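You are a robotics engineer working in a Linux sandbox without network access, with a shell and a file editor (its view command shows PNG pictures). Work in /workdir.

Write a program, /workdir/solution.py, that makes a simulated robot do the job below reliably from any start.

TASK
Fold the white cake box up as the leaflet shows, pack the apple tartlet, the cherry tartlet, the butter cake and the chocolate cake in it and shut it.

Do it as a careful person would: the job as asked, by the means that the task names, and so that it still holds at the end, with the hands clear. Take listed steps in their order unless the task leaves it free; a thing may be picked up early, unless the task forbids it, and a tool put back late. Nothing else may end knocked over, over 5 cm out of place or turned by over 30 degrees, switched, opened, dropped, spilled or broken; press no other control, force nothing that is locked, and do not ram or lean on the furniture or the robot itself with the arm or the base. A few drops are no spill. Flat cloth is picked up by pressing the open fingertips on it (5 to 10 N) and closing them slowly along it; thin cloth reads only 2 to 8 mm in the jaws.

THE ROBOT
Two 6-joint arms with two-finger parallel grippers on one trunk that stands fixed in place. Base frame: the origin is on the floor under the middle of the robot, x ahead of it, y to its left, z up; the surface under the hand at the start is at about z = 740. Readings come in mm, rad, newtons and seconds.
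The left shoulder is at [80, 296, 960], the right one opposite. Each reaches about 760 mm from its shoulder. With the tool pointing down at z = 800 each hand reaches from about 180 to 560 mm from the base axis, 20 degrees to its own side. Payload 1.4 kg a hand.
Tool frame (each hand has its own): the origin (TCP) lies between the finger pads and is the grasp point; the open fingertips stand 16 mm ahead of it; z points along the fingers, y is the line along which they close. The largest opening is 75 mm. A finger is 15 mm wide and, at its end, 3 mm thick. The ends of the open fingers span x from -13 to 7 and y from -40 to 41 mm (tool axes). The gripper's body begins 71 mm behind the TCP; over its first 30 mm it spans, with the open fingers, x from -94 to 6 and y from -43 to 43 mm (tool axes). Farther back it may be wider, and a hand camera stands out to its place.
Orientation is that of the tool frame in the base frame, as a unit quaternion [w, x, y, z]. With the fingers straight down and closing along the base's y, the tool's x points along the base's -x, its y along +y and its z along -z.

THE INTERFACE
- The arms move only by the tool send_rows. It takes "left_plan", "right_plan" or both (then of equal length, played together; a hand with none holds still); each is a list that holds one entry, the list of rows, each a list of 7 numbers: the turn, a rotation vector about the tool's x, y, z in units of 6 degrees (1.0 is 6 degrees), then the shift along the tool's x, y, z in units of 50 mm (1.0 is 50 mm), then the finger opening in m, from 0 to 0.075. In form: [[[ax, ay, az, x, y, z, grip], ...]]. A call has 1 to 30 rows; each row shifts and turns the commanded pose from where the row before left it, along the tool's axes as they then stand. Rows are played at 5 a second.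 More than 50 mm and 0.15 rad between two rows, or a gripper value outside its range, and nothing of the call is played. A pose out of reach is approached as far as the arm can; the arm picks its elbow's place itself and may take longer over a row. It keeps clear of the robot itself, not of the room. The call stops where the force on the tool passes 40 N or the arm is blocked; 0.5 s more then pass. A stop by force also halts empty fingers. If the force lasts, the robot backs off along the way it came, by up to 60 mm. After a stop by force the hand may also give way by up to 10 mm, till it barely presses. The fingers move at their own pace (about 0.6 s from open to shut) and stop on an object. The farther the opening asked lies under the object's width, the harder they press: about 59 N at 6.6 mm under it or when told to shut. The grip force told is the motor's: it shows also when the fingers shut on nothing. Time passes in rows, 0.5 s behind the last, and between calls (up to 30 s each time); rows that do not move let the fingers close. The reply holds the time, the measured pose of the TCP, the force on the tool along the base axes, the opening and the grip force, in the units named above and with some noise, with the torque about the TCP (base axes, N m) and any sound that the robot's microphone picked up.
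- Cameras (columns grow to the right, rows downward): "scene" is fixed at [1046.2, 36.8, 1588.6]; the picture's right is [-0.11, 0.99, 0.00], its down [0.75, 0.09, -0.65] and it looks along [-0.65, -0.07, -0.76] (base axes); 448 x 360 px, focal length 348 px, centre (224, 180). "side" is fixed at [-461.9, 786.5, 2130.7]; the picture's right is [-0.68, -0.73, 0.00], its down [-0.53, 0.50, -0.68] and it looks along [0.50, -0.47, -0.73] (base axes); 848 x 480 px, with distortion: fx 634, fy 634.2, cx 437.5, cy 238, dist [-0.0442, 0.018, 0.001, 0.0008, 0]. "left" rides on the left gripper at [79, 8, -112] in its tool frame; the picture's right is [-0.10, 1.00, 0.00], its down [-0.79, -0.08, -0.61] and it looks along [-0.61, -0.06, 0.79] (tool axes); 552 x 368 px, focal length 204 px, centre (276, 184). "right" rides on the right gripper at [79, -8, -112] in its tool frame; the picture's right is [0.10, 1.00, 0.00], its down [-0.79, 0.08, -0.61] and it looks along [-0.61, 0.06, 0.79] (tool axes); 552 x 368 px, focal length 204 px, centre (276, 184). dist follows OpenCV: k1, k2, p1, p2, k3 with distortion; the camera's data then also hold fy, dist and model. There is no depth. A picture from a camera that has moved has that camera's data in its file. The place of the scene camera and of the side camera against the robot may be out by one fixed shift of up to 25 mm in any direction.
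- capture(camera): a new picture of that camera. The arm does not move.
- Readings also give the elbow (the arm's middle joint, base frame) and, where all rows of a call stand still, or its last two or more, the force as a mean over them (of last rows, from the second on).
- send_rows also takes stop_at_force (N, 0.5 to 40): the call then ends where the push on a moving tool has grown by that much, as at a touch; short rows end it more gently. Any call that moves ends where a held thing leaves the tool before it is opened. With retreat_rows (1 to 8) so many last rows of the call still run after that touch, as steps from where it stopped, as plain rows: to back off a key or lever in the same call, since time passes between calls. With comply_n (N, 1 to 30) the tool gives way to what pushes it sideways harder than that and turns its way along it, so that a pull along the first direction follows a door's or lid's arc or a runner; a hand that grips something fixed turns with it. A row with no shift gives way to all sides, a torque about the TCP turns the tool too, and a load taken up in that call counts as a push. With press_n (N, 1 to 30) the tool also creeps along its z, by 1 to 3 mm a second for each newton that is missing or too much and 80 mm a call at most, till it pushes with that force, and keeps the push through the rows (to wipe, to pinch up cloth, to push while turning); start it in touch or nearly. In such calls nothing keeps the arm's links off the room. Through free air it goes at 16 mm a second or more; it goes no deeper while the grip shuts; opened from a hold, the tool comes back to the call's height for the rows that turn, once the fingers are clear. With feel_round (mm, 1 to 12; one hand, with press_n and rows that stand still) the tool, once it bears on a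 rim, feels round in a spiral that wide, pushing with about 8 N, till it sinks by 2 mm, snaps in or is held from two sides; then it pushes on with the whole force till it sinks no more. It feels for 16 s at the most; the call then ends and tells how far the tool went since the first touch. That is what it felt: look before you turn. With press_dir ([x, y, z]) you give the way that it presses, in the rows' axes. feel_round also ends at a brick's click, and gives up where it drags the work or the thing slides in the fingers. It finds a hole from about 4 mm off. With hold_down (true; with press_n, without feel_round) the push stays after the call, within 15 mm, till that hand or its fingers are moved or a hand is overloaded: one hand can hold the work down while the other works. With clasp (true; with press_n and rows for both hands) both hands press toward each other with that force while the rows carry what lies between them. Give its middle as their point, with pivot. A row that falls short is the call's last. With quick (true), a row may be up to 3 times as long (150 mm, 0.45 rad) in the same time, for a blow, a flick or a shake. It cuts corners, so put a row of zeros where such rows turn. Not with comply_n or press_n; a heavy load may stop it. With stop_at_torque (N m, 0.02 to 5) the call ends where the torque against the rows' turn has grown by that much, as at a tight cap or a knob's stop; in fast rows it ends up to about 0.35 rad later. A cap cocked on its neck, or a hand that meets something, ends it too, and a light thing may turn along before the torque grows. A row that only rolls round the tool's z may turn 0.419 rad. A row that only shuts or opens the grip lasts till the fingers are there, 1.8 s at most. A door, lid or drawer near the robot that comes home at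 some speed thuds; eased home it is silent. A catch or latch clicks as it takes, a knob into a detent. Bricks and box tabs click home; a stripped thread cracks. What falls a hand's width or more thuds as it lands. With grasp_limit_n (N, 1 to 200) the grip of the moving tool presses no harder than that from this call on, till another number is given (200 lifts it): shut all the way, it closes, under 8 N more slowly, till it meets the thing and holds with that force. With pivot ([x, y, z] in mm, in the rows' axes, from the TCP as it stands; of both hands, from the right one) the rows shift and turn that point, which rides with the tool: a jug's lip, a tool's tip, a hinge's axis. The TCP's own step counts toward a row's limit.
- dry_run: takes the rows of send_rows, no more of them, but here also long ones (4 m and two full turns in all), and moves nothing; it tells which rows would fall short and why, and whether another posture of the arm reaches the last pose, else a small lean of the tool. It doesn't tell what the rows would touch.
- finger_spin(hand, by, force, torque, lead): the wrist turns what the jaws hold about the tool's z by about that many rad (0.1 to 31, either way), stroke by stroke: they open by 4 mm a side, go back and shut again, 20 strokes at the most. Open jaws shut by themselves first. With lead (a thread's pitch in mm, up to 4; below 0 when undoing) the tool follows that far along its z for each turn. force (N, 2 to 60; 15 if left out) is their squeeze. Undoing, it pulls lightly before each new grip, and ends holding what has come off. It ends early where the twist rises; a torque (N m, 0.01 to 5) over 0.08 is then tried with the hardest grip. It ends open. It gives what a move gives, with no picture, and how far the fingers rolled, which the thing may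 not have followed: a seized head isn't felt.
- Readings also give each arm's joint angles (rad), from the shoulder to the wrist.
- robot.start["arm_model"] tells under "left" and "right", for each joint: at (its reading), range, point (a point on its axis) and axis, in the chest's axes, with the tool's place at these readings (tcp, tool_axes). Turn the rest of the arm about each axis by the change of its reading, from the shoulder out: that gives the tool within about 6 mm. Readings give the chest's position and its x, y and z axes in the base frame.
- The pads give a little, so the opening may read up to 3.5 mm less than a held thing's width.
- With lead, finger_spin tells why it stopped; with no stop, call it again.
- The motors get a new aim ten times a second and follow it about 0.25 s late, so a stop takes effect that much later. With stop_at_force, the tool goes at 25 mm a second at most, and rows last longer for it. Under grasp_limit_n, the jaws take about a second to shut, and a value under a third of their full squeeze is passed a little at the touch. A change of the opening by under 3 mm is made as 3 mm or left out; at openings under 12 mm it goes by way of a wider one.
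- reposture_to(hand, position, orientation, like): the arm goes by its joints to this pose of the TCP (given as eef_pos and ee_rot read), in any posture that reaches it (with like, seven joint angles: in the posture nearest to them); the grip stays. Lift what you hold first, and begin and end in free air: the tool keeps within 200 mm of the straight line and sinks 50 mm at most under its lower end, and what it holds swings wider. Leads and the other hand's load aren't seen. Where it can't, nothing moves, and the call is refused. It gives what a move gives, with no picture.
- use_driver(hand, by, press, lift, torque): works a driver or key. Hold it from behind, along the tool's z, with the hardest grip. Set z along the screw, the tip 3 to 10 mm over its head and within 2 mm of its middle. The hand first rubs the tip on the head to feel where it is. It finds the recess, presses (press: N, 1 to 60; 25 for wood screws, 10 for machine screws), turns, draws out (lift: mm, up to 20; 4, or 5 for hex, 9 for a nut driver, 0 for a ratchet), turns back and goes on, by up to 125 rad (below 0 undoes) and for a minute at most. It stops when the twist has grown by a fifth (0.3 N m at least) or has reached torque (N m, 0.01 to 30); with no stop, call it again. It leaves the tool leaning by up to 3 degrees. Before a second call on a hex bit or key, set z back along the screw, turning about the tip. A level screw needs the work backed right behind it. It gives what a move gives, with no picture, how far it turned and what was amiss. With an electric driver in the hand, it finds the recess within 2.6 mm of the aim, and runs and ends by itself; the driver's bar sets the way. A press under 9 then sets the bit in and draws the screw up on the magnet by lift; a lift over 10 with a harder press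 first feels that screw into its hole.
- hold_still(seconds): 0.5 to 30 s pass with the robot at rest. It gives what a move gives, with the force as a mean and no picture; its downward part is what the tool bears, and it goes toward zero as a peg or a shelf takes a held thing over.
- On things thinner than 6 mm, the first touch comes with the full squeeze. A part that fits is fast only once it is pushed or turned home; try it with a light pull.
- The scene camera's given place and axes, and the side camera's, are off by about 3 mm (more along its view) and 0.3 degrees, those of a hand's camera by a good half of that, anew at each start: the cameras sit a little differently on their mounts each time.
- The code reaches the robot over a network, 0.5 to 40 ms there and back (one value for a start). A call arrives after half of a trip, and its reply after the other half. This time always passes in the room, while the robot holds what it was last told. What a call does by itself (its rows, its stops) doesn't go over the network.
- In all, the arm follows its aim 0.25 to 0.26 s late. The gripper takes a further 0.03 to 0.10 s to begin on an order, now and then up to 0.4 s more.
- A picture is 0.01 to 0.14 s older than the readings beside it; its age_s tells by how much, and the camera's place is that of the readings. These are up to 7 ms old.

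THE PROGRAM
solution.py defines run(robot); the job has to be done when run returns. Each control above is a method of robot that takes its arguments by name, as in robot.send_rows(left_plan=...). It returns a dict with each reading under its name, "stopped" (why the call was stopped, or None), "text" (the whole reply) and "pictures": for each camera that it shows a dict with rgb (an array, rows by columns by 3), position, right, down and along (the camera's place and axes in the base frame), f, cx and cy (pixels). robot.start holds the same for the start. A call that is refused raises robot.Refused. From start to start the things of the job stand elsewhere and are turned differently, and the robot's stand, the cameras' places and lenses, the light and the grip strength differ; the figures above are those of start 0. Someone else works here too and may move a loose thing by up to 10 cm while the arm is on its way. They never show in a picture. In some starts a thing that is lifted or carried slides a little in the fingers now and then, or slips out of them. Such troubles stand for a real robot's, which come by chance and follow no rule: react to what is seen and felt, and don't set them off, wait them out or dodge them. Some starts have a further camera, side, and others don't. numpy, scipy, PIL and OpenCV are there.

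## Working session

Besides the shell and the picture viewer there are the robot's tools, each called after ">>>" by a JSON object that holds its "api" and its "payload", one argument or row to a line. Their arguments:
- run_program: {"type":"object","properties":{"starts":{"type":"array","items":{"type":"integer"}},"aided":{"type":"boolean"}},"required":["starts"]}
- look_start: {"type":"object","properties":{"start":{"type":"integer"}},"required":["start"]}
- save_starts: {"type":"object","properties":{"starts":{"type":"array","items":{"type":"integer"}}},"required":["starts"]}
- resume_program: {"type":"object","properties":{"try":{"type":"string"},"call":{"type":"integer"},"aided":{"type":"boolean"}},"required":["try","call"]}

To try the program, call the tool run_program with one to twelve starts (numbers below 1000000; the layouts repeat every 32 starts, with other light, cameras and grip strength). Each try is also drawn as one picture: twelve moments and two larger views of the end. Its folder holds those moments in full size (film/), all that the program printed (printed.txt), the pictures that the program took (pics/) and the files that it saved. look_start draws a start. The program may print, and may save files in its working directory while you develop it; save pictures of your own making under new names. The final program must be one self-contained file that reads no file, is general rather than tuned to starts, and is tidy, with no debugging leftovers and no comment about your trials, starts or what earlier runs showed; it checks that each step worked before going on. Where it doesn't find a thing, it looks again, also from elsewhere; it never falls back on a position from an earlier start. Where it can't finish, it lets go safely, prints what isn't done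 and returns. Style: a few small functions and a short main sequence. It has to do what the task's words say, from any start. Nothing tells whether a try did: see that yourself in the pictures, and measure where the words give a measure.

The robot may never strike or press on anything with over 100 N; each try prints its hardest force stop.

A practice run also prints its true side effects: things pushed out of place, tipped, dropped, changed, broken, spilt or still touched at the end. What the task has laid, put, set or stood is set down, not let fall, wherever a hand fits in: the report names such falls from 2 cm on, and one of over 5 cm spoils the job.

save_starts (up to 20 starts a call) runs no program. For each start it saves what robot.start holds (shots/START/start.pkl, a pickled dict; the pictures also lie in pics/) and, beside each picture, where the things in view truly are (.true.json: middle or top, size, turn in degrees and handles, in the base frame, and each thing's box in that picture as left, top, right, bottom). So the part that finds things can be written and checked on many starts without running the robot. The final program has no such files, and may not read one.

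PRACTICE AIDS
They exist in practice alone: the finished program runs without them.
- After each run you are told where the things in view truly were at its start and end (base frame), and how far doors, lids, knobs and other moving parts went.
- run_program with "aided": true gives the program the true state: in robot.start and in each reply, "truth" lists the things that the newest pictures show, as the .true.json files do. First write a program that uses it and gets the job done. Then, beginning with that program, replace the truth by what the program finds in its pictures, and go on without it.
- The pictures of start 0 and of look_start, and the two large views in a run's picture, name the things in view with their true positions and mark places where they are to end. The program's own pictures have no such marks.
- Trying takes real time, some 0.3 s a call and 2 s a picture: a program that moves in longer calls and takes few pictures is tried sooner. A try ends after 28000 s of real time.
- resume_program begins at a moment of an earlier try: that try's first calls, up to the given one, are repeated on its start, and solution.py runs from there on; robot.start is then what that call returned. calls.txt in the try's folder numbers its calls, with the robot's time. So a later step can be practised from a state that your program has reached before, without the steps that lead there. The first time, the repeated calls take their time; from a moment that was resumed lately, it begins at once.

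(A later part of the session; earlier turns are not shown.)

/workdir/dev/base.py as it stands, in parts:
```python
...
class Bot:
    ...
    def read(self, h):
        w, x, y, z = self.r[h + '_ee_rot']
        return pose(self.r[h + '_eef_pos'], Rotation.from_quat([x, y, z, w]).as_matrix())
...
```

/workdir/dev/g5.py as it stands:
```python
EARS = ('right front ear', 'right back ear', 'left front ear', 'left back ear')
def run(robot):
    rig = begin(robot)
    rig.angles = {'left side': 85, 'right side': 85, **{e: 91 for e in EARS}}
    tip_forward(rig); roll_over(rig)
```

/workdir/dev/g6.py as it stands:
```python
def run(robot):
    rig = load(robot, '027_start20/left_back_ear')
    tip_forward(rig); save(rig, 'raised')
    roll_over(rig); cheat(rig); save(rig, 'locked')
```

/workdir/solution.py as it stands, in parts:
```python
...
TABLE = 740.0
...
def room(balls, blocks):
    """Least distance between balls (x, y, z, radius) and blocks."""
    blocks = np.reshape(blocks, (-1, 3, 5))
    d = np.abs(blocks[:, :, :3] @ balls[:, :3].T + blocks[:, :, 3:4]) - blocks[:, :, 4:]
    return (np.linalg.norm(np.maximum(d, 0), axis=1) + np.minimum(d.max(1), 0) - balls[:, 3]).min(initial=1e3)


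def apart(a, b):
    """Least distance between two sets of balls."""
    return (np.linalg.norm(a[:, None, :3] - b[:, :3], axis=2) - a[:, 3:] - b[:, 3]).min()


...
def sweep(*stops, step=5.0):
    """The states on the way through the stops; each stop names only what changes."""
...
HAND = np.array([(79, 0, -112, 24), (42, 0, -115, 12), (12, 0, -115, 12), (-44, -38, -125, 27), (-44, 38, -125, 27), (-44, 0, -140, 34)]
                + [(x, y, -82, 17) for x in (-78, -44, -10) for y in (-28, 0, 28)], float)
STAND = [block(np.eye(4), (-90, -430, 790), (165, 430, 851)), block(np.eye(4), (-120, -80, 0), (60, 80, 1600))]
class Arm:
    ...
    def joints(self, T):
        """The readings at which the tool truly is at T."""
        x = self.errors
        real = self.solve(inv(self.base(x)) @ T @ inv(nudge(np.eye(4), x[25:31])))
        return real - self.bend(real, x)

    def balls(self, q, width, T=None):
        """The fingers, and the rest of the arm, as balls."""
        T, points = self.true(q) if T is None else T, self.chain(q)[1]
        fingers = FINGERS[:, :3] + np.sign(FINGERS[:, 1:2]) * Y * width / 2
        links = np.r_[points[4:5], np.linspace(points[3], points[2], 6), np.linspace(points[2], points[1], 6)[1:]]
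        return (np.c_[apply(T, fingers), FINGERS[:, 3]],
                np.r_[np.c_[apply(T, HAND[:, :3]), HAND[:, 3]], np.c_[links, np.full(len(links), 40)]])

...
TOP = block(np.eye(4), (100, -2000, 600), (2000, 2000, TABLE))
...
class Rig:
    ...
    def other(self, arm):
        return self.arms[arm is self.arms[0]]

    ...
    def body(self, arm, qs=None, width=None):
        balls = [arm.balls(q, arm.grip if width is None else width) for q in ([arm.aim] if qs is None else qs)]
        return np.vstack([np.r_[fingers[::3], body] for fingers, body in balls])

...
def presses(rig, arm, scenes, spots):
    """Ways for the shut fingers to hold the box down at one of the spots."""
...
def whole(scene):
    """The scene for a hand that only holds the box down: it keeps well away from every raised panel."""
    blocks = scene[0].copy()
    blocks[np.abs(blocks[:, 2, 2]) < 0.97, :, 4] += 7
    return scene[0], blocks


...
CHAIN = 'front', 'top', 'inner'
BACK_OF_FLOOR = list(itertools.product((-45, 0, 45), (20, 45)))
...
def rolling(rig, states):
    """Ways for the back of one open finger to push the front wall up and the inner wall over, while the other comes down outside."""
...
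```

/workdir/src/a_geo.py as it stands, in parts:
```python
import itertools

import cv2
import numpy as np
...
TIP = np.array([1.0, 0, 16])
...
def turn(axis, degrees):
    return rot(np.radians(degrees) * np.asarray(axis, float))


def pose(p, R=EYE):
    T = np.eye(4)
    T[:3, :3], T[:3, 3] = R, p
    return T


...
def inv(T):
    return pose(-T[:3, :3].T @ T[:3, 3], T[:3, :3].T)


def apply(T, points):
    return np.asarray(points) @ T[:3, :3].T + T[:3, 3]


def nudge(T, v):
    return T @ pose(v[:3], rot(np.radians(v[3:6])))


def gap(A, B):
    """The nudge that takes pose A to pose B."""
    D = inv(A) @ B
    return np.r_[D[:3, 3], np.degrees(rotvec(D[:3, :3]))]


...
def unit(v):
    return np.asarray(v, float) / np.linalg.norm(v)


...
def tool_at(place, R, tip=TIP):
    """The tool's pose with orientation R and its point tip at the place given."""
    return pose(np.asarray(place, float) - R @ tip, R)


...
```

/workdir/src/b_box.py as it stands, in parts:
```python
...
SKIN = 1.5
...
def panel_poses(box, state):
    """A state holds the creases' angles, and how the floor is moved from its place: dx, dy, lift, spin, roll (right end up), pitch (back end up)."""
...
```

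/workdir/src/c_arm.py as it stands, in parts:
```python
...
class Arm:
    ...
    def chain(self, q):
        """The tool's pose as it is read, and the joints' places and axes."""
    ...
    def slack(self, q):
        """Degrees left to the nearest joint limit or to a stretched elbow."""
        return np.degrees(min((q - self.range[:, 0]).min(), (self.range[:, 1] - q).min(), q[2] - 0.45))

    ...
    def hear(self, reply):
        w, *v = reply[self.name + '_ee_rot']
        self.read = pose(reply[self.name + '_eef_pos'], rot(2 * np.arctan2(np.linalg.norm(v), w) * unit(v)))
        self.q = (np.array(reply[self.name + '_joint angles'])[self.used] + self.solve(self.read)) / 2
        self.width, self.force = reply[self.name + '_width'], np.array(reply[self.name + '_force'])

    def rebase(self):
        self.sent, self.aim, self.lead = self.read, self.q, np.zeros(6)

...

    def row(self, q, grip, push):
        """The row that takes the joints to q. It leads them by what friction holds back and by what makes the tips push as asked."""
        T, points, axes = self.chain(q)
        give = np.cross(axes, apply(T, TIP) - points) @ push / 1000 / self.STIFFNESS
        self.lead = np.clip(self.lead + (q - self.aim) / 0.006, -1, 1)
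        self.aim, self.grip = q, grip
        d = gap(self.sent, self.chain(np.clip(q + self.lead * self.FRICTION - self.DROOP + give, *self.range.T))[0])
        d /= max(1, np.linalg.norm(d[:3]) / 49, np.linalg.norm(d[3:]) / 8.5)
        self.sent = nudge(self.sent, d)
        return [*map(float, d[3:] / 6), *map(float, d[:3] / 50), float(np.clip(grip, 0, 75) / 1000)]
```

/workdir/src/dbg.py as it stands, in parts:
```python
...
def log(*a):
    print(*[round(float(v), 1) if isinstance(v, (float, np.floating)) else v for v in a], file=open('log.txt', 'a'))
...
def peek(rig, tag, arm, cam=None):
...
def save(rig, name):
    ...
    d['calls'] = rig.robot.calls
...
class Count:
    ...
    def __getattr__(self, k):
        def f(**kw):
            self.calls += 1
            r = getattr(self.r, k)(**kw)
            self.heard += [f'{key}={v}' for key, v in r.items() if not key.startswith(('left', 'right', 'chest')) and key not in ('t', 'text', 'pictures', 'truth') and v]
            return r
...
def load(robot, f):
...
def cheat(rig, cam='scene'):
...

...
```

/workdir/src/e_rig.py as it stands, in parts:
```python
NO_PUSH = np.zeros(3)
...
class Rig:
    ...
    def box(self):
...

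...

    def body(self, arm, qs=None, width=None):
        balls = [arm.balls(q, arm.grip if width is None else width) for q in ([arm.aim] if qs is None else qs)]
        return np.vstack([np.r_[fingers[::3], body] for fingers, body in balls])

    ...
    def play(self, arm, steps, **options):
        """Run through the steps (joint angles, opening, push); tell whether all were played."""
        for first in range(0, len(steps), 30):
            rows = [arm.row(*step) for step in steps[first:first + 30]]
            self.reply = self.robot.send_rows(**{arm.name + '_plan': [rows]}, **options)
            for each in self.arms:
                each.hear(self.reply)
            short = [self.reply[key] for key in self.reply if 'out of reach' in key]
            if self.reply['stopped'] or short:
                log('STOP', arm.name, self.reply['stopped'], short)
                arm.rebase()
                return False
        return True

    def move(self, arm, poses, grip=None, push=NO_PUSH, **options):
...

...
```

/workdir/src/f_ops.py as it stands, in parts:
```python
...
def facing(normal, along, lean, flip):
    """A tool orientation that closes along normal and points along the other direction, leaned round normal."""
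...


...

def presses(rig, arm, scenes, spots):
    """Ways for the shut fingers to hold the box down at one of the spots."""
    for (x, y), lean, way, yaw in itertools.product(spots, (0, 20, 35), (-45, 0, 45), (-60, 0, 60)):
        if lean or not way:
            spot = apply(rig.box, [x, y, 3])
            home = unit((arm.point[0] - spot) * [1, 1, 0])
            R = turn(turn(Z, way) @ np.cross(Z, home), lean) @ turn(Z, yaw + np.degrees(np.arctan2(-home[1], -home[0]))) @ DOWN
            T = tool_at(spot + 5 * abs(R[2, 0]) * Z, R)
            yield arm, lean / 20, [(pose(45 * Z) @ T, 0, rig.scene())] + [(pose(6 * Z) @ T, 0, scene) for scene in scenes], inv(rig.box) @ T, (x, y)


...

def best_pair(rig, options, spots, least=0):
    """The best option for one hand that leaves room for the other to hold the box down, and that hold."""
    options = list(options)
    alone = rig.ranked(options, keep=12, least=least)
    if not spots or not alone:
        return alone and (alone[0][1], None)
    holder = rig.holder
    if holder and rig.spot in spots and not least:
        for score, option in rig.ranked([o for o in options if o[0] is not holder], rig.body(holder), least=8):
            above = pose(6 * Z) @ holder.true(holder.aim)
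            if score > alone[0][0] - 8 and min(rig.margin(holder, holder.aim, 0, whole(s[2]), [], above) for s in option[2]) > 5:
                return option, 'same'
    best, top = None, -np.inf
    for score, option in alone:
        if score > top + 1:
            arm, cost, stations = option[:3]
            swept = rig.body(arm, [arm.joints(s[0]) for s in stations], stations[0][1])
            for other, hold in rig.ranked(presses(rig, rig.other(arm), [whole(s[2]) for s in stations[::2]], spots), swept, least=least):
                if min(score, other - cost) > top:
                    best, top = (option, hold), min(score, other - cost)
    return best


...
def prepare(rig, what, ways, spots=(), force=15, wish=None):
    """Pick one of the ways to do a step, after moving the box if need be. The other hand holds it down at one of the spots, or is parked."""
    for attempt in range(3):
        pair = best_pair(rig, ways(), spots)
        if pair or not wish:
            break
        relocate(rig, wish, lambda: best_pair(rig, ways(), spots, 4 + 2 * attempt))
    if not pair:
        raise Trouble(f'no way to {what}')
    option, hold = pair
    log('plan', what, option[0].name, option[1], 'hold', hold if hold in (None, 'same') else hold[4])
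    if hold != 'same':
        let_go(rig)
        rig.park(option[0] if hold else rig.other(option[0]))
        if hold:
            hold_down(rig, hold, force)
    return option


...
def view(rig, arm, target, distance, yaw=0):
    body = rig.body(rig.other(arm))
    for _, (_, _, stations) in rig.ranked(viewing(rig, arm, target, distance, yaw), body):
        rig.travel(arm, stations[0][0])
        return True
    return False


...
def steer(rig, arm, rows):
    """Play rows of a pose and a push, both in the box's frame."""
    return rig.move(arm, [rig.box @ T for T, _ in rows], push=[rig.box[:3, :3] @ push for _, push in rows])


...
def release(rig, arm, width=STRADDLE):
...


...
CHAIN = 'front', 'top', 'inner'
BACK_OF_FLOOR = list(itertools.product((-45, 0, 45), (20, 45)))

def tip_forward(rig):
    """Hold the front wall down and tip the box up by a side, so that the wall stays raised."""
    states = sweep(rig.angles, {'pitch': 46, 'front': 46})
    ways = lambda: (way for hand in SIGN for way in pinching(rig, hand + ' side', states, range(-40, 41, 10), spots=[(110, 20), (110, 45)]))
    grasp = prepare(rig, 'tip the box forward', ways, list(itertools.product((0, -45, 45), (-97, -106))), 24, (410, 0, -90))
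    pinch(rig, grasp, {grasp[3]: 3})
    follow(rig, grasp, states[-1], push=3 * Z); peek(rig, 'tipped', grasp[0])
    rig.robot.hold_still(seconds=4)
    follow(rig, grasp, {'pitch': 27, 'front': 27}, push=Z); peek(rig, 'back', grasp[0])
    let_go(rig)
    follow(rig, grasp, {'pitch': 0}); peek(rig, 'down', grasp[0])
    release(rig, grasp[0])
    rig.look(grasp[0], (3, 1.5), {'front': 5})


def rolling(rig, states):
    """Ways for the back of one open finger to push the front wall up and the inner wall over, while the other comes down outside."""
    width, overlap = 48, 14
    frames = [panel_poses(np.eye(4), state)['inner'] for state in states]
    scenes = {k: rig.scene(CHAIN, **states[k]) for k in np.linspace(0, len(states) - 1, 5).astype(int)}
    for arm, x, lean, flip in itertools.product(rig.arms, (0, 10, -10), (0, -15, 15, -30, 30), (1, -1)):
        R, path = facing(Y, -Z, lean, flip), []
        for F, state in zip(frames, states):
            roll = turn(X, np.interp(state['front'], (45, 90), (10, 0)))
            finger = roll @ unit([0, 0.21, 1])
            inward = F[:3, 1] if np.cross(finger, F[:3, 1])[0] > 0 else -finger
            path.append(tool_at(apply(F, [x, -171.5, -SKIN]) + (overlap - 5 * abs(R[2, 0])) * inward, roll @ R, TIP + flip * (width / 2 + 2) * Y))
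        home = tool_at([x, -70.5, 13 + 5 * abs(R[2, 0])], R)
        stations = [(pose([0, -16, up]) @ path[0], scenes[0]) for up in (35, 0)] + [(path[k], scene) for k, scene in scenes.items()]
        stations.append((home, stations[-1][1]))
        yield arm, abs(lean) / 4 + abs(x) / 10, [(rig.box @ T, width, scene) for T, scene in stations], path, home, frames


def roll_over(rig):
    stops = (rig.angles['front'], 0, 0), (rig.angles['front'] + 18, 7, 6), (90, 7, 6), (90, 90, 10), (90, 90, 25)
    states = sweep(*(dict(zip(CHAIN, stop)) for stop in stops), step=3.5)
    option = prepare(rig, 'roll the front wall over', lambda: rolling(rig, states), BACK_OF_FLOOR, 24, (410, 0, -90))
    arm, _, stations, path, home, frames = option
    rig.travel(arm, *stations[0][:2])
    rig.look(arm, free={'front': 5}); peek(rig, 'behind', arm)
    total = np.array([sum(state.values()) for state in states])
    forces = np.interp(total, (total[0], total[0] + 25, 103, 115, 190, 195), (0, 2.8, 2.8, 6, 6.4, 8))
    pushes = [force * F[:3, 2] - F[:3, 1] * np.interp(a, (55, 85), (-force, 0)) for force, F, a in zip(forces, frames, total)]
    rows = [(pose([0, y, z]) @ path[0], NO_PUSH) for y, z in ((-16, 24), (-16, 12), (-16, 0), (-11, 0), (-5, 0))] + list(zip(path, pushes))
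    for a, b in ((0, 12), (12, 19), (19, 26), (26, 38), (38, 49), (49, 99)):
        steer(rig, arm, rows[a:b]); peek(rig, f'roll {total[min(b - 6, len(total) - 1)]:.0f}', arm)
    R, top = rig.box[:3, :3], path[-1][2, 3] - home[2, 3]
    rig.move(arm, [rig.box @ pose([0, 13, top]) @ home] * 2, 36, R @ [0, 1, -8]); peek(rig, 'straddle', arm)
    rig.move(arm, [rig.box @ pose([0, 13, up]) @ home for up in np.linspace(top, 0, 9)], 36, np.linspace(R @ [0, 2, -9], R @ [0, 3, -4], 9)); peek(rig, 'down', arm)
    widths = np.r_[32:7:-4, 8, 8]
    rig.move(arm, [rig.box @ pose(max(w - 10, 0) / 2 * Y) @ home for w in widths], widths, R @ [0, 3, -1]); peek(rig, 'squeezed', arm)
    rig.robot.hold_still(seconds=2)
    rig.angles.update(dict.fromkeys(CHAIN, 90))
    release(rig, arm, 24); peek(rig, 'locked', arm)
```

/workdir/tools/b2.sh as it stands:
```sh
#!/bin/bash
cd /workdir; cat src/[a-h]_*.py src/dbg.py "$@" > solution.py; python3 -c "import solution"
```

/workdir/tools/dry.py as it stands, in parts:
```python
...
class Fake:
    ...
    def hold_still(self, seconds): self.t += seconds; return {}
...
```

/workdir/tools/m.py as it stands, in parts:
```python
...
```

```bash
cd /workdir && sed -i 's/itertools.product(spots, (0, 20, 35), (-45, 0, 45), (-60, 0, 60))/itertools.product(spots, (0, 20, 35), (-70, -35, 0, 35, 70), (-90, -45, 0, 45, 90))/; s/BACK_OF_FLOOR = list(itertools.product((-45, 0, 45), (20, 45)))/BACK_OF_FLOOR = list(itertools.product((-30, -10, 10, 30), (20, 42)))/' src/f_ops.py; tools/b2.sh dev/g5.py; time python3 tools/dry.py -v 20 17 0 2; tools/b2.sh dev/g6.py
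```

```text
20: ok sim 93s cpu 18s
    plan tip the box forward left 0 hold (0, -106)
    plan move [ 403.   38. -104.] [430 -50 -80]
    plan move the box right 0 hold None
    plan roll the front wall over right 5 hold (-30, 20)
17: ok sim 79s cpu 9s
    plan tip the box forward right 0 hold (0, -106)
    plan roll the front wall over right 1 hold (-10, 20)
0: ok sim 89s cpu 9s
    plan tip the box forward right 0 hold (-45, -106)
    plan move [ 377.  157. -110.] [ 430   50 -100]
    plan move the box right 0 hold None
    plan roll the front wall over left 5 hold (30, 20)
2: ok sim 92s cpu 15s
    plan tip the box forward left 0 hold (45, -106)
    plan move [473. 197. -70.] [ 430   50 -100]
    plan move the box right 0 hold None
    plan roll the front wall over left 5 hold (30, 20)
real	0m33.329s
user	0m51.103s
sys	0m0.047s
```

```bash
cd /workdir && cat >> src/dbg.py <<'E'
def why(rig, option, others=()):
    arm, out = option[0], {}
    for i, (T, width, scene) in enumerate(option[2]):
        q = arm.joints(T); fingers, body = arm.balls(q, width, T); things = [*STAND, *rig.things.values()]
        sl = np.degrees(np.r_[np.minimum(q - arm.range[:, 0], arm.range[:, 1] - q), q[2] - 0.45])
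        parts = {f'J{sl.argmin() + 1}': 2.5 * sl.min(), 'body-things': room(body, [TOP, *things]) - 5, 'body-box': room(body, scene[0]) - 5, 'fing-things': room(fingers, things) - 3, 'fing-box': 4 * room(fingers, scene[1]),
                 'fing-table': 4 * (min(fingers[:, 2] - fingers[:, 3]) - TABLE + 7), 'self': apart(body[:len(HAND)], body[len(HAND) + 3:]) + 10}
        if len(others): parts.update({'fing-other': apart(fingers[::3], others) - 12, 'body-other': apart(body, others) - 25})
        for k, v in parts.items():
            if v < out.get(k, (20,))[0]: out[k] = round(v), i
    return out
def whynot(rig, options, others=(), n=6):
    rows = [(o, why(rig, o, others)) for o in options]
    rows.sort(key=lambda r: -min([v[0] for v in r[1].values()], default=20))
    for o, w in rows[:n]: print(o[0].name, round(o[1], 1), w)
    return [r[0] for r in rows]
E
tools/b2.sh dev/g6.py; cat > /tmp/t1.py <<'E'
import sys; sys.path.insert(0,'/workdir')
from solution import *
rig=load(None,'027_start20/left_back_ear'); rig.place=np.array([410,0,-90.]); rig.angles.update({'front':27,'left side':85,'right side':85})
stops = (27, 0, 0), (45, 7, 6), (90, 7, 6), (90, 90, 10), (90, 90, 25)
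states = sweep(*(dict(zip(CHAIN, stop)) for stop in stops), step=3.5)
os_=whynot(rig, rolling(rig,states),n=12)
for o in os_[:4]:
    arm=o[0]; print('--',arm.name,o[1]); swept=rig.body(arm,[arm.joints(s[0]) for s in o[2]],48)
    whynot(rig,presses(rig,rig.other(arm),[whole(s[2]) for s in o[2][::2]],BACK_OF_FLOOR),swept,3)
E
python3 /tmp/t1.py
```

```text
right 3.8 {'body-things': (-23, 1), 'fing-things': (-25, 1), 'J4': (20, 4), 'body-box': (19, 7), 'fing-box': (9, 7)}
right 4.8 {'body-things': (-23, 1), 'fing-things': (-25, 1), 'body-box': (17, 7)}
right 4.8 {'body-things': (-23, 1), 'fing-things': (-25, 1), 'J4': (13, 4), 'fing-box': (8, 7)}
left 3.8 {'body-things': (-23, 1), 'fing-things': (-25, 1), 'body-box': (19, 7), 'fing-box': (9, 7)}
left 4.8 {'body-things': (-23, 1), 'fing-things': (-25, 1), 'fing-box': (8, 7)}
left 4.8 {'body-things': (-23, 1), 'fing-things': (-25, 1), 'body-box': (17, 7)}
right 0.0 {'body-things': (-15, 1), 'fing-things': (-26, 1)}
right 7.5 {'body-things': (-20, 1), 'fing-things': (-26, 1)}
right 1.0 {'body-things': (-15, 1), 'fing-things': (-26, 1)}
right 8.5 {'body-things': (-20, 1), 'fing-things': (-26, 1)}
right 1.0 {'body-things': (-15, 1), 'fing-things': (-26, 1)}
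right 8.5 {'body-things': (-20, 1), 'fing-things': (-26, 1), 'body-box': (20, 7)}
-- right 3.75
left 1.8 {'fing-other': (18, 0), 'body-other': (-45, 4), 'body-box': (7, 4), 'fing-box': (-51, 4)}
left 1.8 {'body-other': (-42, 1), 'body-box': (9, 4), 'fing-box': (-51, 4)}
left 1.0 {'body-other': (-48, 4), 'body-box': (20, 4), 'fing-box': (-56, 4)}
-- right 4.75
left 1.8 {'fing-other': (20, 0), 'body-other': (-49, 4), 'body-box': (8, 4), 'fing-box': (-40, 1)}
left 1.8 {'fing-other': (16, 0), 'body-other': (-37, 4), 'body-box': (7, 4), 'fing-box': (-51, 4)}
left 1.8 {'body-other': (-51, 1), 'fing-box': (-27, 4)}
-- right 4.75
left 1.8 {'body-other': (-52, 1), 'body-box': (9, 4), 'fing-box': (-51, 4)}
left 1.8 {'fing-other': (19, 0), 'body-other': (-53, 4), 'body-box': (7, 4), 'fing-box': (-51, 4)}
left 1.0 {'body-other': (-56, 0), 'body-box': (20, 4), 'fing-box': (-56, 4)}
-- left 3.75
right 1.8 {'body-other': (-43, 1), 'fing-box': (-27, 4)}
right 1.8 {'body-other': (-47, 4), 'body-box': (17, 1), 'fing-box': (-33, 1)}
right 1.8 {'body-other': (-49, 4), 'body-box': (1, 4), 'fing-box': (-17, 1)}
```

```bash
cd /workdir && python3 - <<'E'
s=open('src/f_ops.py').read()
a=s.index('def rolling'); b=s.index('def roll_over')
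s=s[:a]+'''def rolling(rig, states):
    """Ways for the back of one finger to push the front wall up and the inner wall over, while the other opens to come down outside."""
    frames = [panel_poses(np.eye(4), state)['inner'] for state in states]
    widths = [np.interp(state['top'], (15, 48), (12, 48)) for state in states]
    scenes = {k: rig.scene(CHAIN, **states[k]) for k in np.linspace(0, len(states) - 1, 5).astype(int)}
    for arm, x, lean, flip in itertools.product(rig.arms, (0, 45, -45), (0, -15, 15, -30, 30), (1, -1)):
        R, path = facing(Y, -Z, lean, flip), []
        for F, state, width in zip(frames, states, widths):
            roll = turn(X, np.interp(state['front'], (45, 90), (6, 0)))
            finger = roll @ unit([0, 0.21, 1])
            inward = F[:3, 1] if np.cross(finger, F[:3, 1])[0] > 0 else -finger
            edge = apply(F, [x, -174.5 if x else -171.5, -SKIN])
            path.append(tool_at(edge + ((17 if x else 14) - 5 * abs(R[2, 0])) * inward, roll @ R, TIP + flip * (width / 2 + 2) * Y))
        home = tool_at([x, -70.5, 15 + 5 * abs(R[2, 0])], R)
        stations = [(pose([0, -14, up]) @ path[0], 0) for up in (35, 0)] + [(path[k], k) for k in scenes] + [(home, len(path) - 1)]
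        yield arm, abs(lean) / 4, [(rig.box @ T, widths[k], scenes[k]) for T, k in stations], path, home, frames, widths


'''+s[b:]
s=s.replace("path, home, frames = option","path, home, frames, widths = option").replace("(410, 0, -90)","(420, 0, -90)")
s=s.replace("""rows = [(pose([0, y, z]) @ path[0], NO_PUSH) for y, z in ((-16, 24), (-16, 12), (-16, 0), (-11, 0), (-5, 0))] + list(zip(path, pushes))""","""rows = [(pose([0, y, z]) @ path[0], NO_PUSH, 12) for y, z in ((-14, 24), (-14, 12), (-14, 0), (-10, 0), (-5, 0))] + list(zip(path, pushes, widths))""")
s=s.replace('''    """Play rows of a pose and a push, both in the box's frame."""
    return rig.move(arm, [rig.box @ T for T, _ in rows], push=[rig.box[:3, :3] @ push for _, push in rows])''','''    """Play rows of a pose and a push, both in the box's frame, and perhaps an opening."""
    poses, pushes, *widths = zip(*rows)
    return rig.move(arm, [rig.box @ T for T in poses], *widths, push=np.array(pushes) @ rig.box[:3, :3].T)''')
s=s.replace("swept = rig.body(arm, [arm.joints(s[0]) for s in stations], stations[0][1])","swept = np.vstack([rig.body(arm, arm.joints(T), width) for T, width, _ in stations])")
open('src/f_ops.py','w').write(s)
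s=open('src/e_rig.py').read()
s=s.replace('''    def body(self, arm, qs=None, width=None):
        balls = [arm.balls(q, arm.grip if width is None else width) for q in ([arm.aim] if qs is None else qs)]
        return np.vstack([np.r_[fingers[::3], body] for fingers, body in balls])''','''    def body(self, arm, q=None, width=None):
        fingers, body = arm.balls(arm.aim, arm.grip) if q is None else arm.balls(q, width)
        return np.r_[fingers[::3], body]''')
open('src/e_rig.py','w').write(s)
E
tools/b2.sh dev/g5.py; time python3 tools/dry.py -v 20 17 0 2; tools/b2.sh dev/g6.py
sed -i 's/swept=rig.body.*/swept=np.vstack([rig.body(arm,arm.joints(T),w) for T,w,_ in o[2]])/; s/410/420/' /tmp/t1.py; python3 /tmp/t1.py
```

```text
20: ok sim 77s cpu 8s
    plan tip the box forward left 0 hold (0, -106)
    plan roll the front wall over left 0 hold (10, 20)
17: ok sim 78s cpu 11s
    plan tip the box forward right 0 hold (0, -106)
    plan roll the front wall over right 0 hold (-30, 20)
0: ok sim 76s cpu 7s
    plan tip the box forward right 0 hold (-45, -106)
    plan roll the front wall over left 0 hold (30, 20)
2: ok sim 98s cpu 48s
    plan tip the box forward left 0 hold (45, -106)
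    plan move [473. 197. -70.] [420   0 -80]
    plan move the box right 0 hold None
    plan roll the front wall over right 8 hold (10, 42)
right 0.0 {'body-things': (13, 1)}
right 3.8 {'body-things': (13, 1)}
left 0.0 {'body-things': (13, 1)}
left 3.8 {'body-things': (13, 1)}
right 7.5 {'body-things': (12, 1)}
left 3.8 {'body-things': (12, 1), 'fing-box': (17, 7)}
left 7.5 {'body-things': (12, 1)}
right 3.8 {'body-things': (12, 1), 'J4': (10, 4), 'fing-box': (17, 7)}
right 3.8 {'body-things': (10, 1)}
right 3.8 {'body-things': (10, 1)}
left 3.8 {'body-things': (10, 1)}
left 3.8 {'body-things': (10, 1)}
-- right 0.0
left 1.8 {'body-other': (-12, 0), 'fing-box': (-27, 1)}
left 1.0 {'fing-other': (15, 0), 'body-other': (-29, 0), 'fing-box': (-16, 4), 'body-box': (15, 3)}
left 1.8 {'fing-other': (15, 0), 'body-other': (-31, 0), 'body-box': (3, 3), 'fing-box': (-13, 4)}
-- right 3.75
left 1.8 {'body-other': (-11, 0), 'body-box': (14, 4), 'fing-box': (5, 1)}
left 1.8 {'body-other': (-13, 0), 'body-box': (1, 1), 'fing-box': (-13, 1)}
left 1.0 {'fing-other': (14, 0), 'body-other': (-6, 0), 'fing-box': (-16, 4), 'body-box': (15, 3)}
-- left 0.0
right 1.8 {'body-other': (-17, 4), 'body-box': (14, 4), 'fing-box': (5, 1)}
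right 1.0 {'body-other': (-25, 4), 'fing-box': (-13, 4)}
right 1.8 {'body-other': (-12, 0), 'fing-box': (-27, 1)}
-- left 3.75
right 1.8 {'body-other': (-11, 0), 'body-box': (14, 4), 'fing-box': (5, 1)}
right 0.0 {'J7': (3, 0), 'body-other': (-13, 4), 'fing-box': (-2, 1)}
right 1.8 {'body-other': (-13, 0), 'body-box': (1, 1), 'fing-box': (-13, 1)}
real	0m58.946s
user	1m13.569s
sys	0m0.052s
```

>>> {"api": "resume_program", "payload": {
  "try": "027_start20",
  "call": 175,
  "aided": true
}}

```text
start 20: the program ran to its end; ended at 510 s after 66 calls; force stops 1, the hardest at 41 N; side effects: cake box is still touched; cake box inner is still touched; picture: runs/029_start20/film.png
truly, at the start (base frame, mm): white cake box middle [403.0, 38.0, 741.0], turned -104.0 degrees; apple tartlet middle [360.0, 291.0, 757.0], turned 1.0 degrees; white cake box inside top [405.0, 38.0, 743.0], turned -104.0 degrees; cherry tartlet middle [359.0, 377.0, 757.0], turned 41.0 degrees; butter cake middle [294.0, -331.0, 757.0], turned -6.0 degrees; chocolate cake middle [380.0, -324.0, 757.0], turned 34.0 degrees; white cake box right side middle [377.0, -69.0, 741.0], turned to 0.0 degrees (shut 90.0, open 0.0); white cake box right front ear middle [280.0, -44.0, 741.0], turned to -0.0 degrees (shut 90.0, open 0.0); white cake box left front ear middle [333.0, 169.0, 741.0], turned to -0.0 degrees (shut 90.0, open 0.0); white cake box right back ear middle [471.0, -92.0, 741.0], turned to 0.0 degrees (shut 90.0, open 0.0); white cake box front wall middle [308.0, 62.0, 741.0], turned to -0.0 degrees (shut 90.0, open 0.0); white cake box wall top middle [282.0, 68.0, 741.0], turned to -0.0 degrees (shut 90.0, open 0.0); white cake box inner wall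 middle [257.0, 75.0, 741.0], turned to 0.0 degrees (shut 90.0, open 0.0); white cake box left side middle [430.0, 145.0, 741.0], turned to 0.0 degrees (shut 90.0, open 0.0); white cake box back wall middle [498.0, 15.0, 741.0], turned to -0.0 degrees (shut 90.0, open 0.0); tartlet board middle [359.0, 334.0, 744.0], turned 1.0 degrees
truly, at the end (base frame, mm): white cake box middle [420.0, -26.0, 741.0], turned -89.0 degrees; apple tartlet middle [360.0, 291.0, 757.0], turned 1.0 degrees; white cake box inside top [422.0, -26.0, 743.0], turned -89.0 degrees; cherry tartlet middle [359.0, 377.0, 757.0], turned 41.0 degrees; butter cake middle [294.0, -331.0, 757.0], turned -6.0 degrees; chocolate cake middle [380.0, -324.0, 757.0], turned 34.0 degrees; white cake box right front ear middle [350.0, -84.0, 766.0], turned to 89.5 degrees (shut 90.0, open 0.0); white cake box back wall middle [518.0, -25.0, 742.0], turned to 0.1 degrees (shut 90.0, open 0.0); white cake box inner wall middle [350.0, -26.0, 794.0], turned to 44.8 degrees (shut 90.0, open 0.0); white cake box right back ear middle [490.0, -86.0, 765.0], turned to 92.1 degrees (shut 90.0, open 0.0); white cake box wall top middle [326.0, -27.0, 786.0], turned to 60.5 degrees (shut 90.0, open 0.0); white cake box left back ear middle [489.0, 37.0, 768.0], turned to 92.2 degrees (shut 90.0, open 0.0); white cake box front wall middle [335.0, -27.0, 762.0], turned to 61.7 degrees (shut 90.0, open 0.0); white cake box right side middle [421.0, -113.0, 765.0], turned to 88.8 degrees (shut 90.0, open 0.0); white cake box left side middle [419.0, 63.0, 765.0], turned to 84.0 degrees (shut 90.0, open 0.0); white cake box left front ear middle [348.0, 33.0, 768.0], turned to 88.7 degrees (shut 90.0, open 0.0)
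truly, parts that move: white cake box right side turns from 90 (shut) to 0 (open) degrees: 0 at the start, 0 to 90.1 on the way, 88.8 at the end; white cake box right front ear turns from 90 (shut) to 0 (open) degrees: -0 at the start, -0 to 108.1 on the way, 89.5 at the end; white cake box left front ear turns from 90 (shut) to 0 (open) degrees: -0 at the start, -0 to 98.7 on the way, 88.7 at the end; white cake box right back ear turns from 90 (shut) to 0 (open) degrees: 0 at the start, 0 to 92.2 on the way, 92.1 at the end; white cake box front wall turns from 90 (shut) to 0 (open) degrees: -0 at the start, -0 to 91.3 on the way, 61.7 at the end; white cake box wall top turns from 90 (shut) to 0 (open) degrees: -0 at the start, -0.3 to 97.5 on the way, 60.5 at the end; white cake box inner wall turns from 90 (shut) to 0 (open) degrees: 0 at the start, 0 to 80.7 on the way, 44.8 at the end; white cake box left side turns from 90 (shut) to 0 (open) degrees: 0 at the start, 0 to 90.9 on the way, 84 at the end
```

```bash
cd /workdir && tools/L
```

```text
plan tip the box forward left 0.0 hold (0, -106)
  look181 100 127 204 [-0.1  1.1 -1.   0.3 -0.1 -0.4] 
STOP right None ["row 11 (row 11: the arm would meet the robot's body; short by 19.0 mm and 0.052 rad)"]
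STOP right None ["row 8 (row 8: the arm would meet the robot's body; short by 6.0 mm and 0.017 rad)"]
STOP right stopped in row 7 (right hand): the force on the tool passed its limit at 41 N (the readings are from after the stop); the commanded pose is now the measured one []
  look186 132 169 369 [ 0.4  0.1 -0.  -0.2 -0.1  0.1] left side:78.7/80.7
 189 pinched off [-0.5  1.1  0.8] [ 0.2 -0.  -0.6] F [-1.2 -1.6  1. ] w 2.2 50.4 | [392.  -3. 742. -81.   0.] lbe=92.3 lfe=91.6 ls=80.4 rbe=92.1 rfe=91.0 rs=88.4 stopped=stopped in row 7 (right hand): the force
 191 tipped off [1.9 0.1 5.9] [ 0.4 -0.7 -1.3] F [-0.6 -0.3  2.5] w 2.2 50.3 | [367. -11. 799. -81.  46.] fro=41.1 lbe=92.3 lfe=90.8 ls=78.9 rbe=92.1 rfe=90.3 rs=88.4 top=3.6 stops so far=1, the hardest at 41 N
 194 back off [1.1 0.7 0.9] [ 0.3 -0.3 -0.6] F [-2.4 -1.1  1.5] w 2.2 50.2 | [382.  -9. 775. -81.  27.] fro=27.2 lbe=92.3 lfe=90.8 ls=80.0 rbe=92.1 rfe=90.3 rs=88.4 stops so far=1, the hardest at 41 N stops so 
 198 down off [-0.1 -1.8  1.4] [ 0.4 -0.  -0.5] F [-1.3 -3.4 -0.7] w 2.2 49.5 | [389.  -6. 742. -81.   0.] fro=20.2 lbe=92.3 lfe=90.8 ls=80.4 rbe=92.1 rfe=90.3 rs=88.4 stops so far=1, the hardest at 41 N stops 
  look200 98 117 361 [-0.8 -0.1 -0.6 -0.2  0.2 -0.7] front:27.6/20.1
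SAVED raised at call 200
plan move [387.   1. -81.] [420 -25 -90]
plan move the box right 0.0 hold None
RESYNC right [-0.1  0.1  1.6 -2.4 -0.6  0.2]
  look204 127 134 282 [ 5.5  0.7 -0.4 -0.2 -0.4  0.4] right side:88.4/88.4
 207 pinched off [-0.3  2.6  1. ] [ 0.  -0.3  0. ] F [-0.2 -1.1  0. ] w 2.2 50.2 | [388.  -7. 742. -81.   0.] fro=20.1 lbe=92.3 lfe=90.8 ls=80.4 rbe=92.1 rfe=90.3 rs=89.2 stops so far=1, the hardest at 41 N sto
  look210 194 212 304 [ 0.5  0.5 -0.6 -0.2 -1.3  0.9] 
 211 moved off [1.7 2.6 0.2] [ 0.4  0.  -0.1] F [-0.4  0.9 -0.4] w 34.1 0.2 | [420. -26. 742. -90.   0.] fro=19.7 lbe=92.2 lfe=90.8 ls=80.4 rbe=92.1 rfe=90.3 rs=88.5 stops so far=1, the hardest at 41 N stops so
plan roll the front wall over right 3.8 hold (10, 42)
  look215 67 74 160 [-0.7  0.4 -0.9  0.1  0.1  0.3] 
  look218 103 127 220 [-2.  -1.3 -2.7 -0.1  0.1 -0.4] front:20.7/19.7
 219 behind off [ 2.1  2.6 -3.5] [-0.  -0.4 -0. ] F [-0.4  0.9  0.5] w 12.1 0.1 | [420. -26. 741. -90.   0.] fro=19.7 lbe=92.2 lfe=90.8 ls=80.4 rbe=92.1 rfe=90.3 rs=88.5 stops so far=1, the hardest at 41 N stop
 221 roll 59 off [ 1.6 -7.1  1.9] [-1.5 -0.5  0.1] F [ 1.5 -6.3  3.2] w 11.7 0.1 | [420. -26. 741. -90.   0.] fro=36.4 inn=7.7 lbe=92.2 lfe=90.8 ls=80.4 rbe=92.1 rfe=90.3 rs=88.5 top=8.5 stops so far=1, the har
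 223 roll 82 off [-1.   5.8  4.8] [1.1 0.  0. ] F [ 1.7 -4.   1.4] w 12.1 0.1 | [420. -26. 741. -89.   0.] fro=66.9 inn=10.1 lbe=92.2 lfe=90.8 ls=80.4 rbe=92.1 rfe=90.3 rs=88.5 top=12.2 stops so far=1, the hard
 225 roll 107 off [-1.6  6.6  2.6] [1.6 0.3 0.2] F [ 0.3 -2.8  1.2] w 11.9 0.0 | [420. -26. 741. -89.   0.] fro=90.7 inn=9.3 lbe=92.2 lfe=91.6 ls=80.4 rbe=92.1 rfe=92.1 rs=88.5 top=12.5 stops so far=1, the hard
 227 roll 150 off [-1.6 13.8 -1.2] [2.8 0.2 0.7] F [ 1.3 -2.4  4.8] w 48.0 0.0 | [420. -26. 741. -89.   0.] fro=91.3 inn=14.4 lbe=92.2 lfe=98.7 ls=81.7 rbe=92.1 rfe=108.1 rs=88.1 top=52.1 stops so far=1, the ha
 229 roll 190 off [-1.8  4.9 -3.9] [0.9 0.1 1. ] F [-1.1  1.7  2.8] w 48.2 1.3 | [420. -26. 741. -89.   0.] fro=86.1 inn=13.3 lbe=92.2 lfe=92.4 ls=90.2 rbe=92.1 rfe=89.3 rs=89.3 top=93.0 stops so far=1, the har
 231 roll 205 off [-2.1  1.8 -7.1] [0.3 0.3 1.1] F [-0.9  1.8  3.4] w 48.4 1.9 | [420. -26. 741. -89.   0.] fro=86.8 inn=29.9 lbe=92.2 lfe=91.6 ls=90.9 rbe=92.1 rfe=89.4 rs=89.6 top=92.1 stops so far=1, the har
 233 straddle off [-0.9 -0.3 -8.1] [ 0.1 -0.3  0.8] F [-0.8 -3.4  3.5] w 36.5 1.3 | [420. -26. 741. -89.   0.] fro=88.0 inn=31.0 lbe=92.2 lfe=90.1 ls=90.1 rbe=92.1 rfe=89.8 rs=90.1 top=97.0 stops so far=1, the 
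 235 down off [-1.6  2.   3.1] [ 0.3 -0.2  0.4] F [-0.8 -3.1  6.2] w 35.4 2.0 | [420. -26. 741. -89.   0.] fro=90.5 inn=39.7 lbe=92.2 lfe=90.4 ls=90.1 rbe=92.1 rfe=90.2 rs=90.1 top=97.5 stops so far=1, the hard
 237 squeezed off [-1.9  6.8  4.1] [1.2 0.1 0.3] F [ 0.1 -3.6  2.2] w 17.6 40.7 | [420. -26. 741. -89.   0.] fro=90.1 inn=78.2 lbe=92.2 lfe=89.9 ls=89.0 rbe=92.1 rfe=90.1 rs=89.0 top=84.2 stops so far=1, the ha
 240 locked off [-3.8  1.1  0.1] [-0.4  0.5  0.2] F [ 0.7 -0.6 -0.6] w 25.1 0.0 | [420. -26. 741. -89.   0.] fro=61.7 inn=44.8 lbe=92.2 lfe=88.7 ls=84.0 rbe=92.1 rfe=89.5 rs=88.8 top=60.5 stops so far=1, the ha
  cheat [420. -26. 741. -89.   0.] fro=61.7 inn=44.8 lbe=92.2 lfe=88.7 ls=84.0 rbe=92.1 rfe=89.5 rs=88.8 top=60.5
SAVED locked at call 241
```

```bash
cd /workdir; python3 - <<'E'
s=open('src/dbg.py').read()
s=s.replace("('t', 'text', 'pictures', 'truth')","('t', 'text', 'pictures', 'truth', 'stops so far', 'stopped')")
open('src/dbg.py','w').write(s)
E
grep -n -i "click\|sound\|heard" runs/029_start20/log.txt | head -3; ls runs/029_start20/pics/*.png | tail -9; tail -12 runs/029_start20/calls.txt | cut -c1-200;  python3 tools/m.py out 2 1.4 $(ls runs/029_start20/pics/*_right.png | tail -4)
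```

```text
runs/029_start20/pics/267_right.png
runs/029_start20/pics/270_right.png
runs/029_start20/pics/272_right.png
runs/029_start20/pics/274_right.png
runs/029_start20/pics/276_right.png
runs/029_start20/pics/278_right.png
runs/029_start20/pics/280_right.png
runs/029_start20/pics/283_right.png
runs/029_start20/pics/284_scene.png
230 498.9 s send_rows
231 498.9 s capture
232 499.8 s send_rows
233 499.8 s capture
234 502.9 s send_rows
235 502.9 s capture
236 505.2 s send_rows
237 505.2 s capture
238 507.7 s hold_still
239 509.9 s send_rows
240 509.9 s capture
241 509.9 s capture
```

View /workdir/view/out.png

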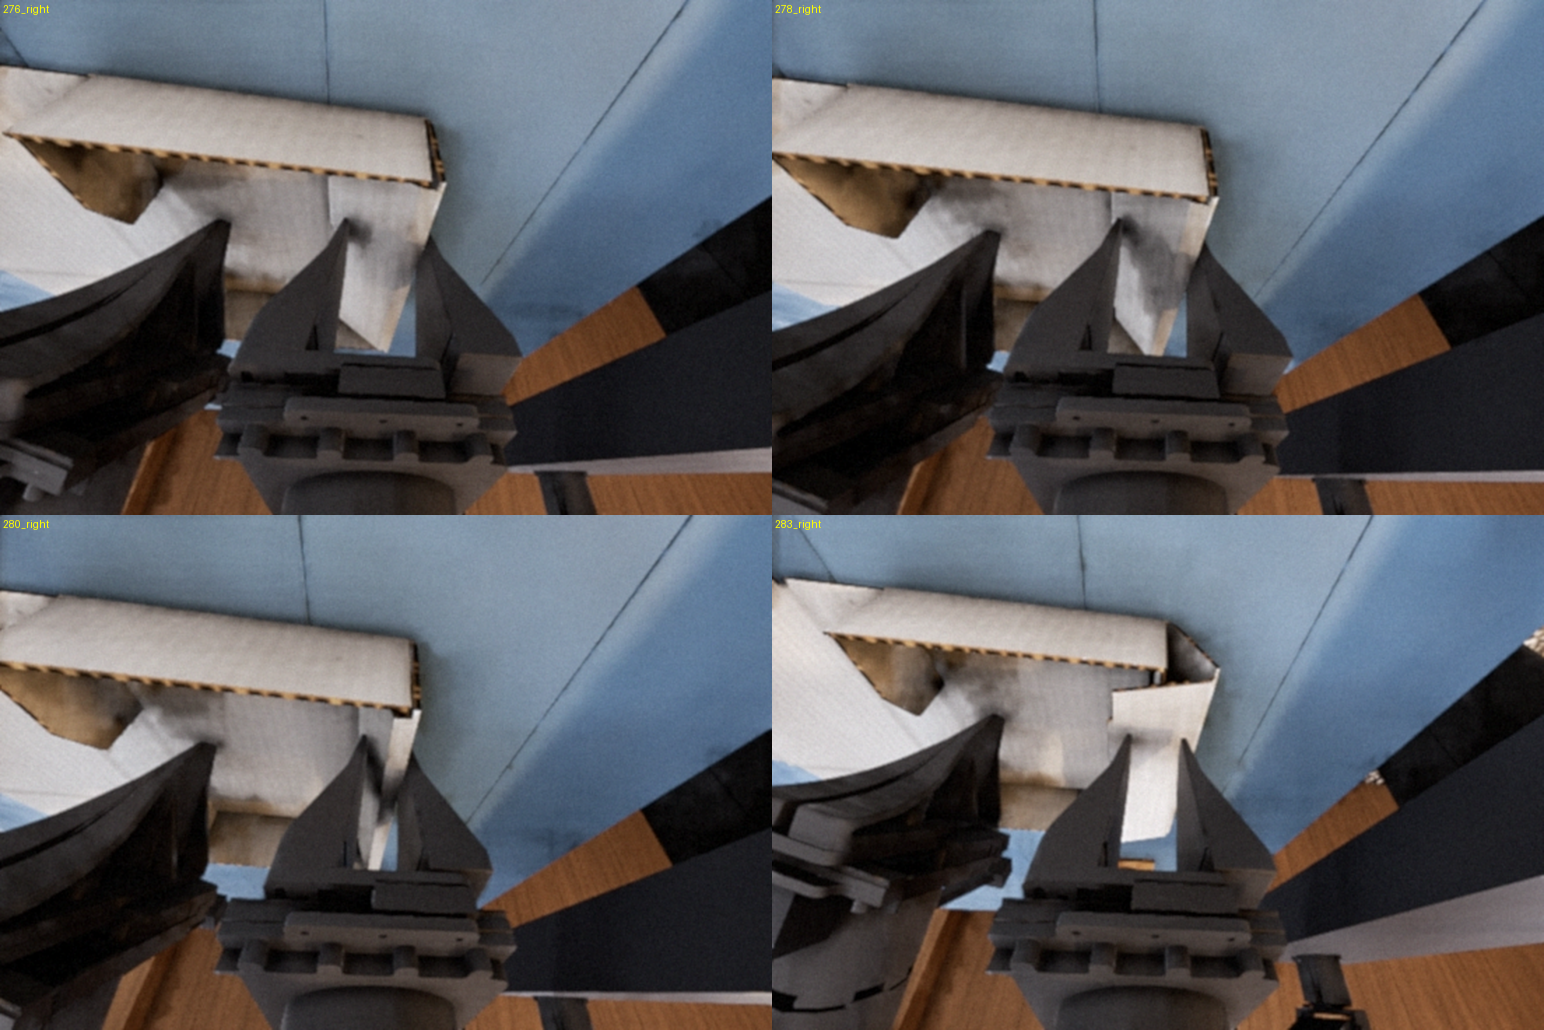

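```bash
cd /workdir && python3 - <<'E'
s=open('src/a_geo.py').read()
s=s.replace("import itertools\n","import itertools\nimport re\n")
open('src/a_geo.py','w').write(s)
s=open('src/c_arm.py').read()
s=s.replace('''    def row(self, q, grip, push):
        """The row that takes the joints to q. It leads them by what friction holds back and by what makes the tips push as asked."""
        T, points, axes = self.chain(q)
        give = np.cross(axes, apply(T, TIP) - points) @ push / 1000 / self.STIFFNESS
''','''    def give(self, q, push):
        """How far the joints must be sent beyond q for the tips to push as asked."""
        T, points, axes = self.chain(q)
        return np.cross(axes, apply(T, TIP) - points) @ push / 1000 / self.STIFFNESS

    def row(self, q, grip, push):
        """The row that takes the joints to q. It leads them by what friction holds back and by the push."""
''').replace("- self.DROOP + give,","- self.DROOP + self.give(q, push),")
open('src/c_arm.py','w').write(s)
s=open('src/e_rig.py').read()
a=s.index("            rows = [arm.row(*step)"); b=s.index("        return True\n\n    def move")
s=s[:a]+'''            sent, rows = [(arm.sent, arm.aim)], []
            for step in steps[first:first + 30]:
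                rows.append(arm.row(*step))
                sent.append((arm.sent, arm.aim))
            self.reply = self.robot.send_rows(**{arm.name + '_plan': [rows]}, **options)
            for each in self.arms:
                each.hear(self.reply)
            short = re.search(r'row (\\d+).*short by ([\\d.]+) mm', ' '.join(str(self.reply[key]) for key in self.reply if 'out of reach' in key))
            if self.reply['stopped']:
                log('STOP', arm.name, self.reply['stopped'])
                arm.rebase()
                return False
            if short:
                log('SHORT', arm.name, short[0])
                (before, arm.aim), (after, _) = sent[int(short[1]) - 1:][:2]
                step = gap(before, after)
                arm.sent = nudge(before, step * max(0, 1 - float(short[2]) / (np.linalg.norm(step[:3]) + 0.1)))
                return False
'''+s[b:]
open('src/e_rig.py','w').write(s)
s=open('src/f_ops.py').read()
s=s.replace("def presses(rig, arm, scenes, spots):","def presses(rig, arm, scenes, spots, force):")
s=s.replace('''            yield arm, lean / 20, [(pose(45 * Z) @ T, 0, rig.scene())] + [(pose(6 * Z) @ T, 0, scene) for scene in scenes], inv(rig.box) @ T, (x, y)
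''','''            q = arm.joints(T)
            if arm.slack(q) > 0 and room(arm.balls(q + arm.give(q, -force * Z), 0)[1], STAND) > 12:
                yield arm, lean / 20, [(pose(45 * Z) @ T, 0, rig.scene())] + [(pose(6 * Z) @ T, 0, scene) for scene in scenes], inv(rig.box) @ T, (x, y)
''')
s=s.replace("def best_pair(rig, options, spots, least=0):","def best_pair(rig, options, spots, force, least=0):").replace("for s in stations[::2]], spots)","for s in stations[::2]], spots, force)")
s=s.replace("best_pair(rig, ways(), spots)","best_pair(rig, ways(), spots, force)").replace("best_pair(rig, ways(), spots, 4","best_pair(rig, ways(), spots, force, 4")
s=s.replace("home = tool_at([x, -70.5, 15 + 5 * abs(R[2, 0])], R)","home = tool_at([x, -70.5, 3.5 + 5 * abs(R[2, 0])], R)")
a=s.index("    for a, b in ((0, 12), (12, 19), (19, 26)")
s=s[:a]+'''    steer(rig, arm, rows); peek(rig, 'rolled', arm)
    top = path[-1][2, 3] - home[2, 3]
    steer(rig, arm, [(pose([0, 13, top]) @ home, [0, 1, -8], 36)] * 2
          + [(pose([0, 13, up]) @ home, [0, 2, -9], 36) for up in np.linspace(top, 0, 12)] + [(pose(13 * Y) @ home, [0, 2, -3], 36)]); peek(rig, 'down', arm)
    rig.tmp = rig.arms.index(arm), home; save(rig, 'down')
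    lock(rig, arm, home)


def lock(rig, arm, home):
    for widths in ((32, 28, 24, 20), (16, 16), (12, 12), (6, 6, 6), (0, 0, 0)):
        steer(rig, arm, [(pose(max(w - 10, 0) / 2 * Y) @ home, [0, 2, -1], w) for w in widths]); peek(rig, f'squeezed {widths[-1]}', arm)
    rig.robot.hold_still(seconds=2); peek(rig, 'held', arm)
    rig.angles.update(dict.fromkeys(CHAIN, 90))
    release(rig, arm, 24); peek(rig, 'locked', arm)
'''
open('src/f_ops.py','w').write(s)
E
cat > dev/g6.py <<'E'
def run(robot):
    rig = load(robot, '029_start20/raised')
    roll_over(rig); cheat(rig); save(rig, 'locked')
E
tools/b2.sh dev/g6.py
```

```text
(no output)
```

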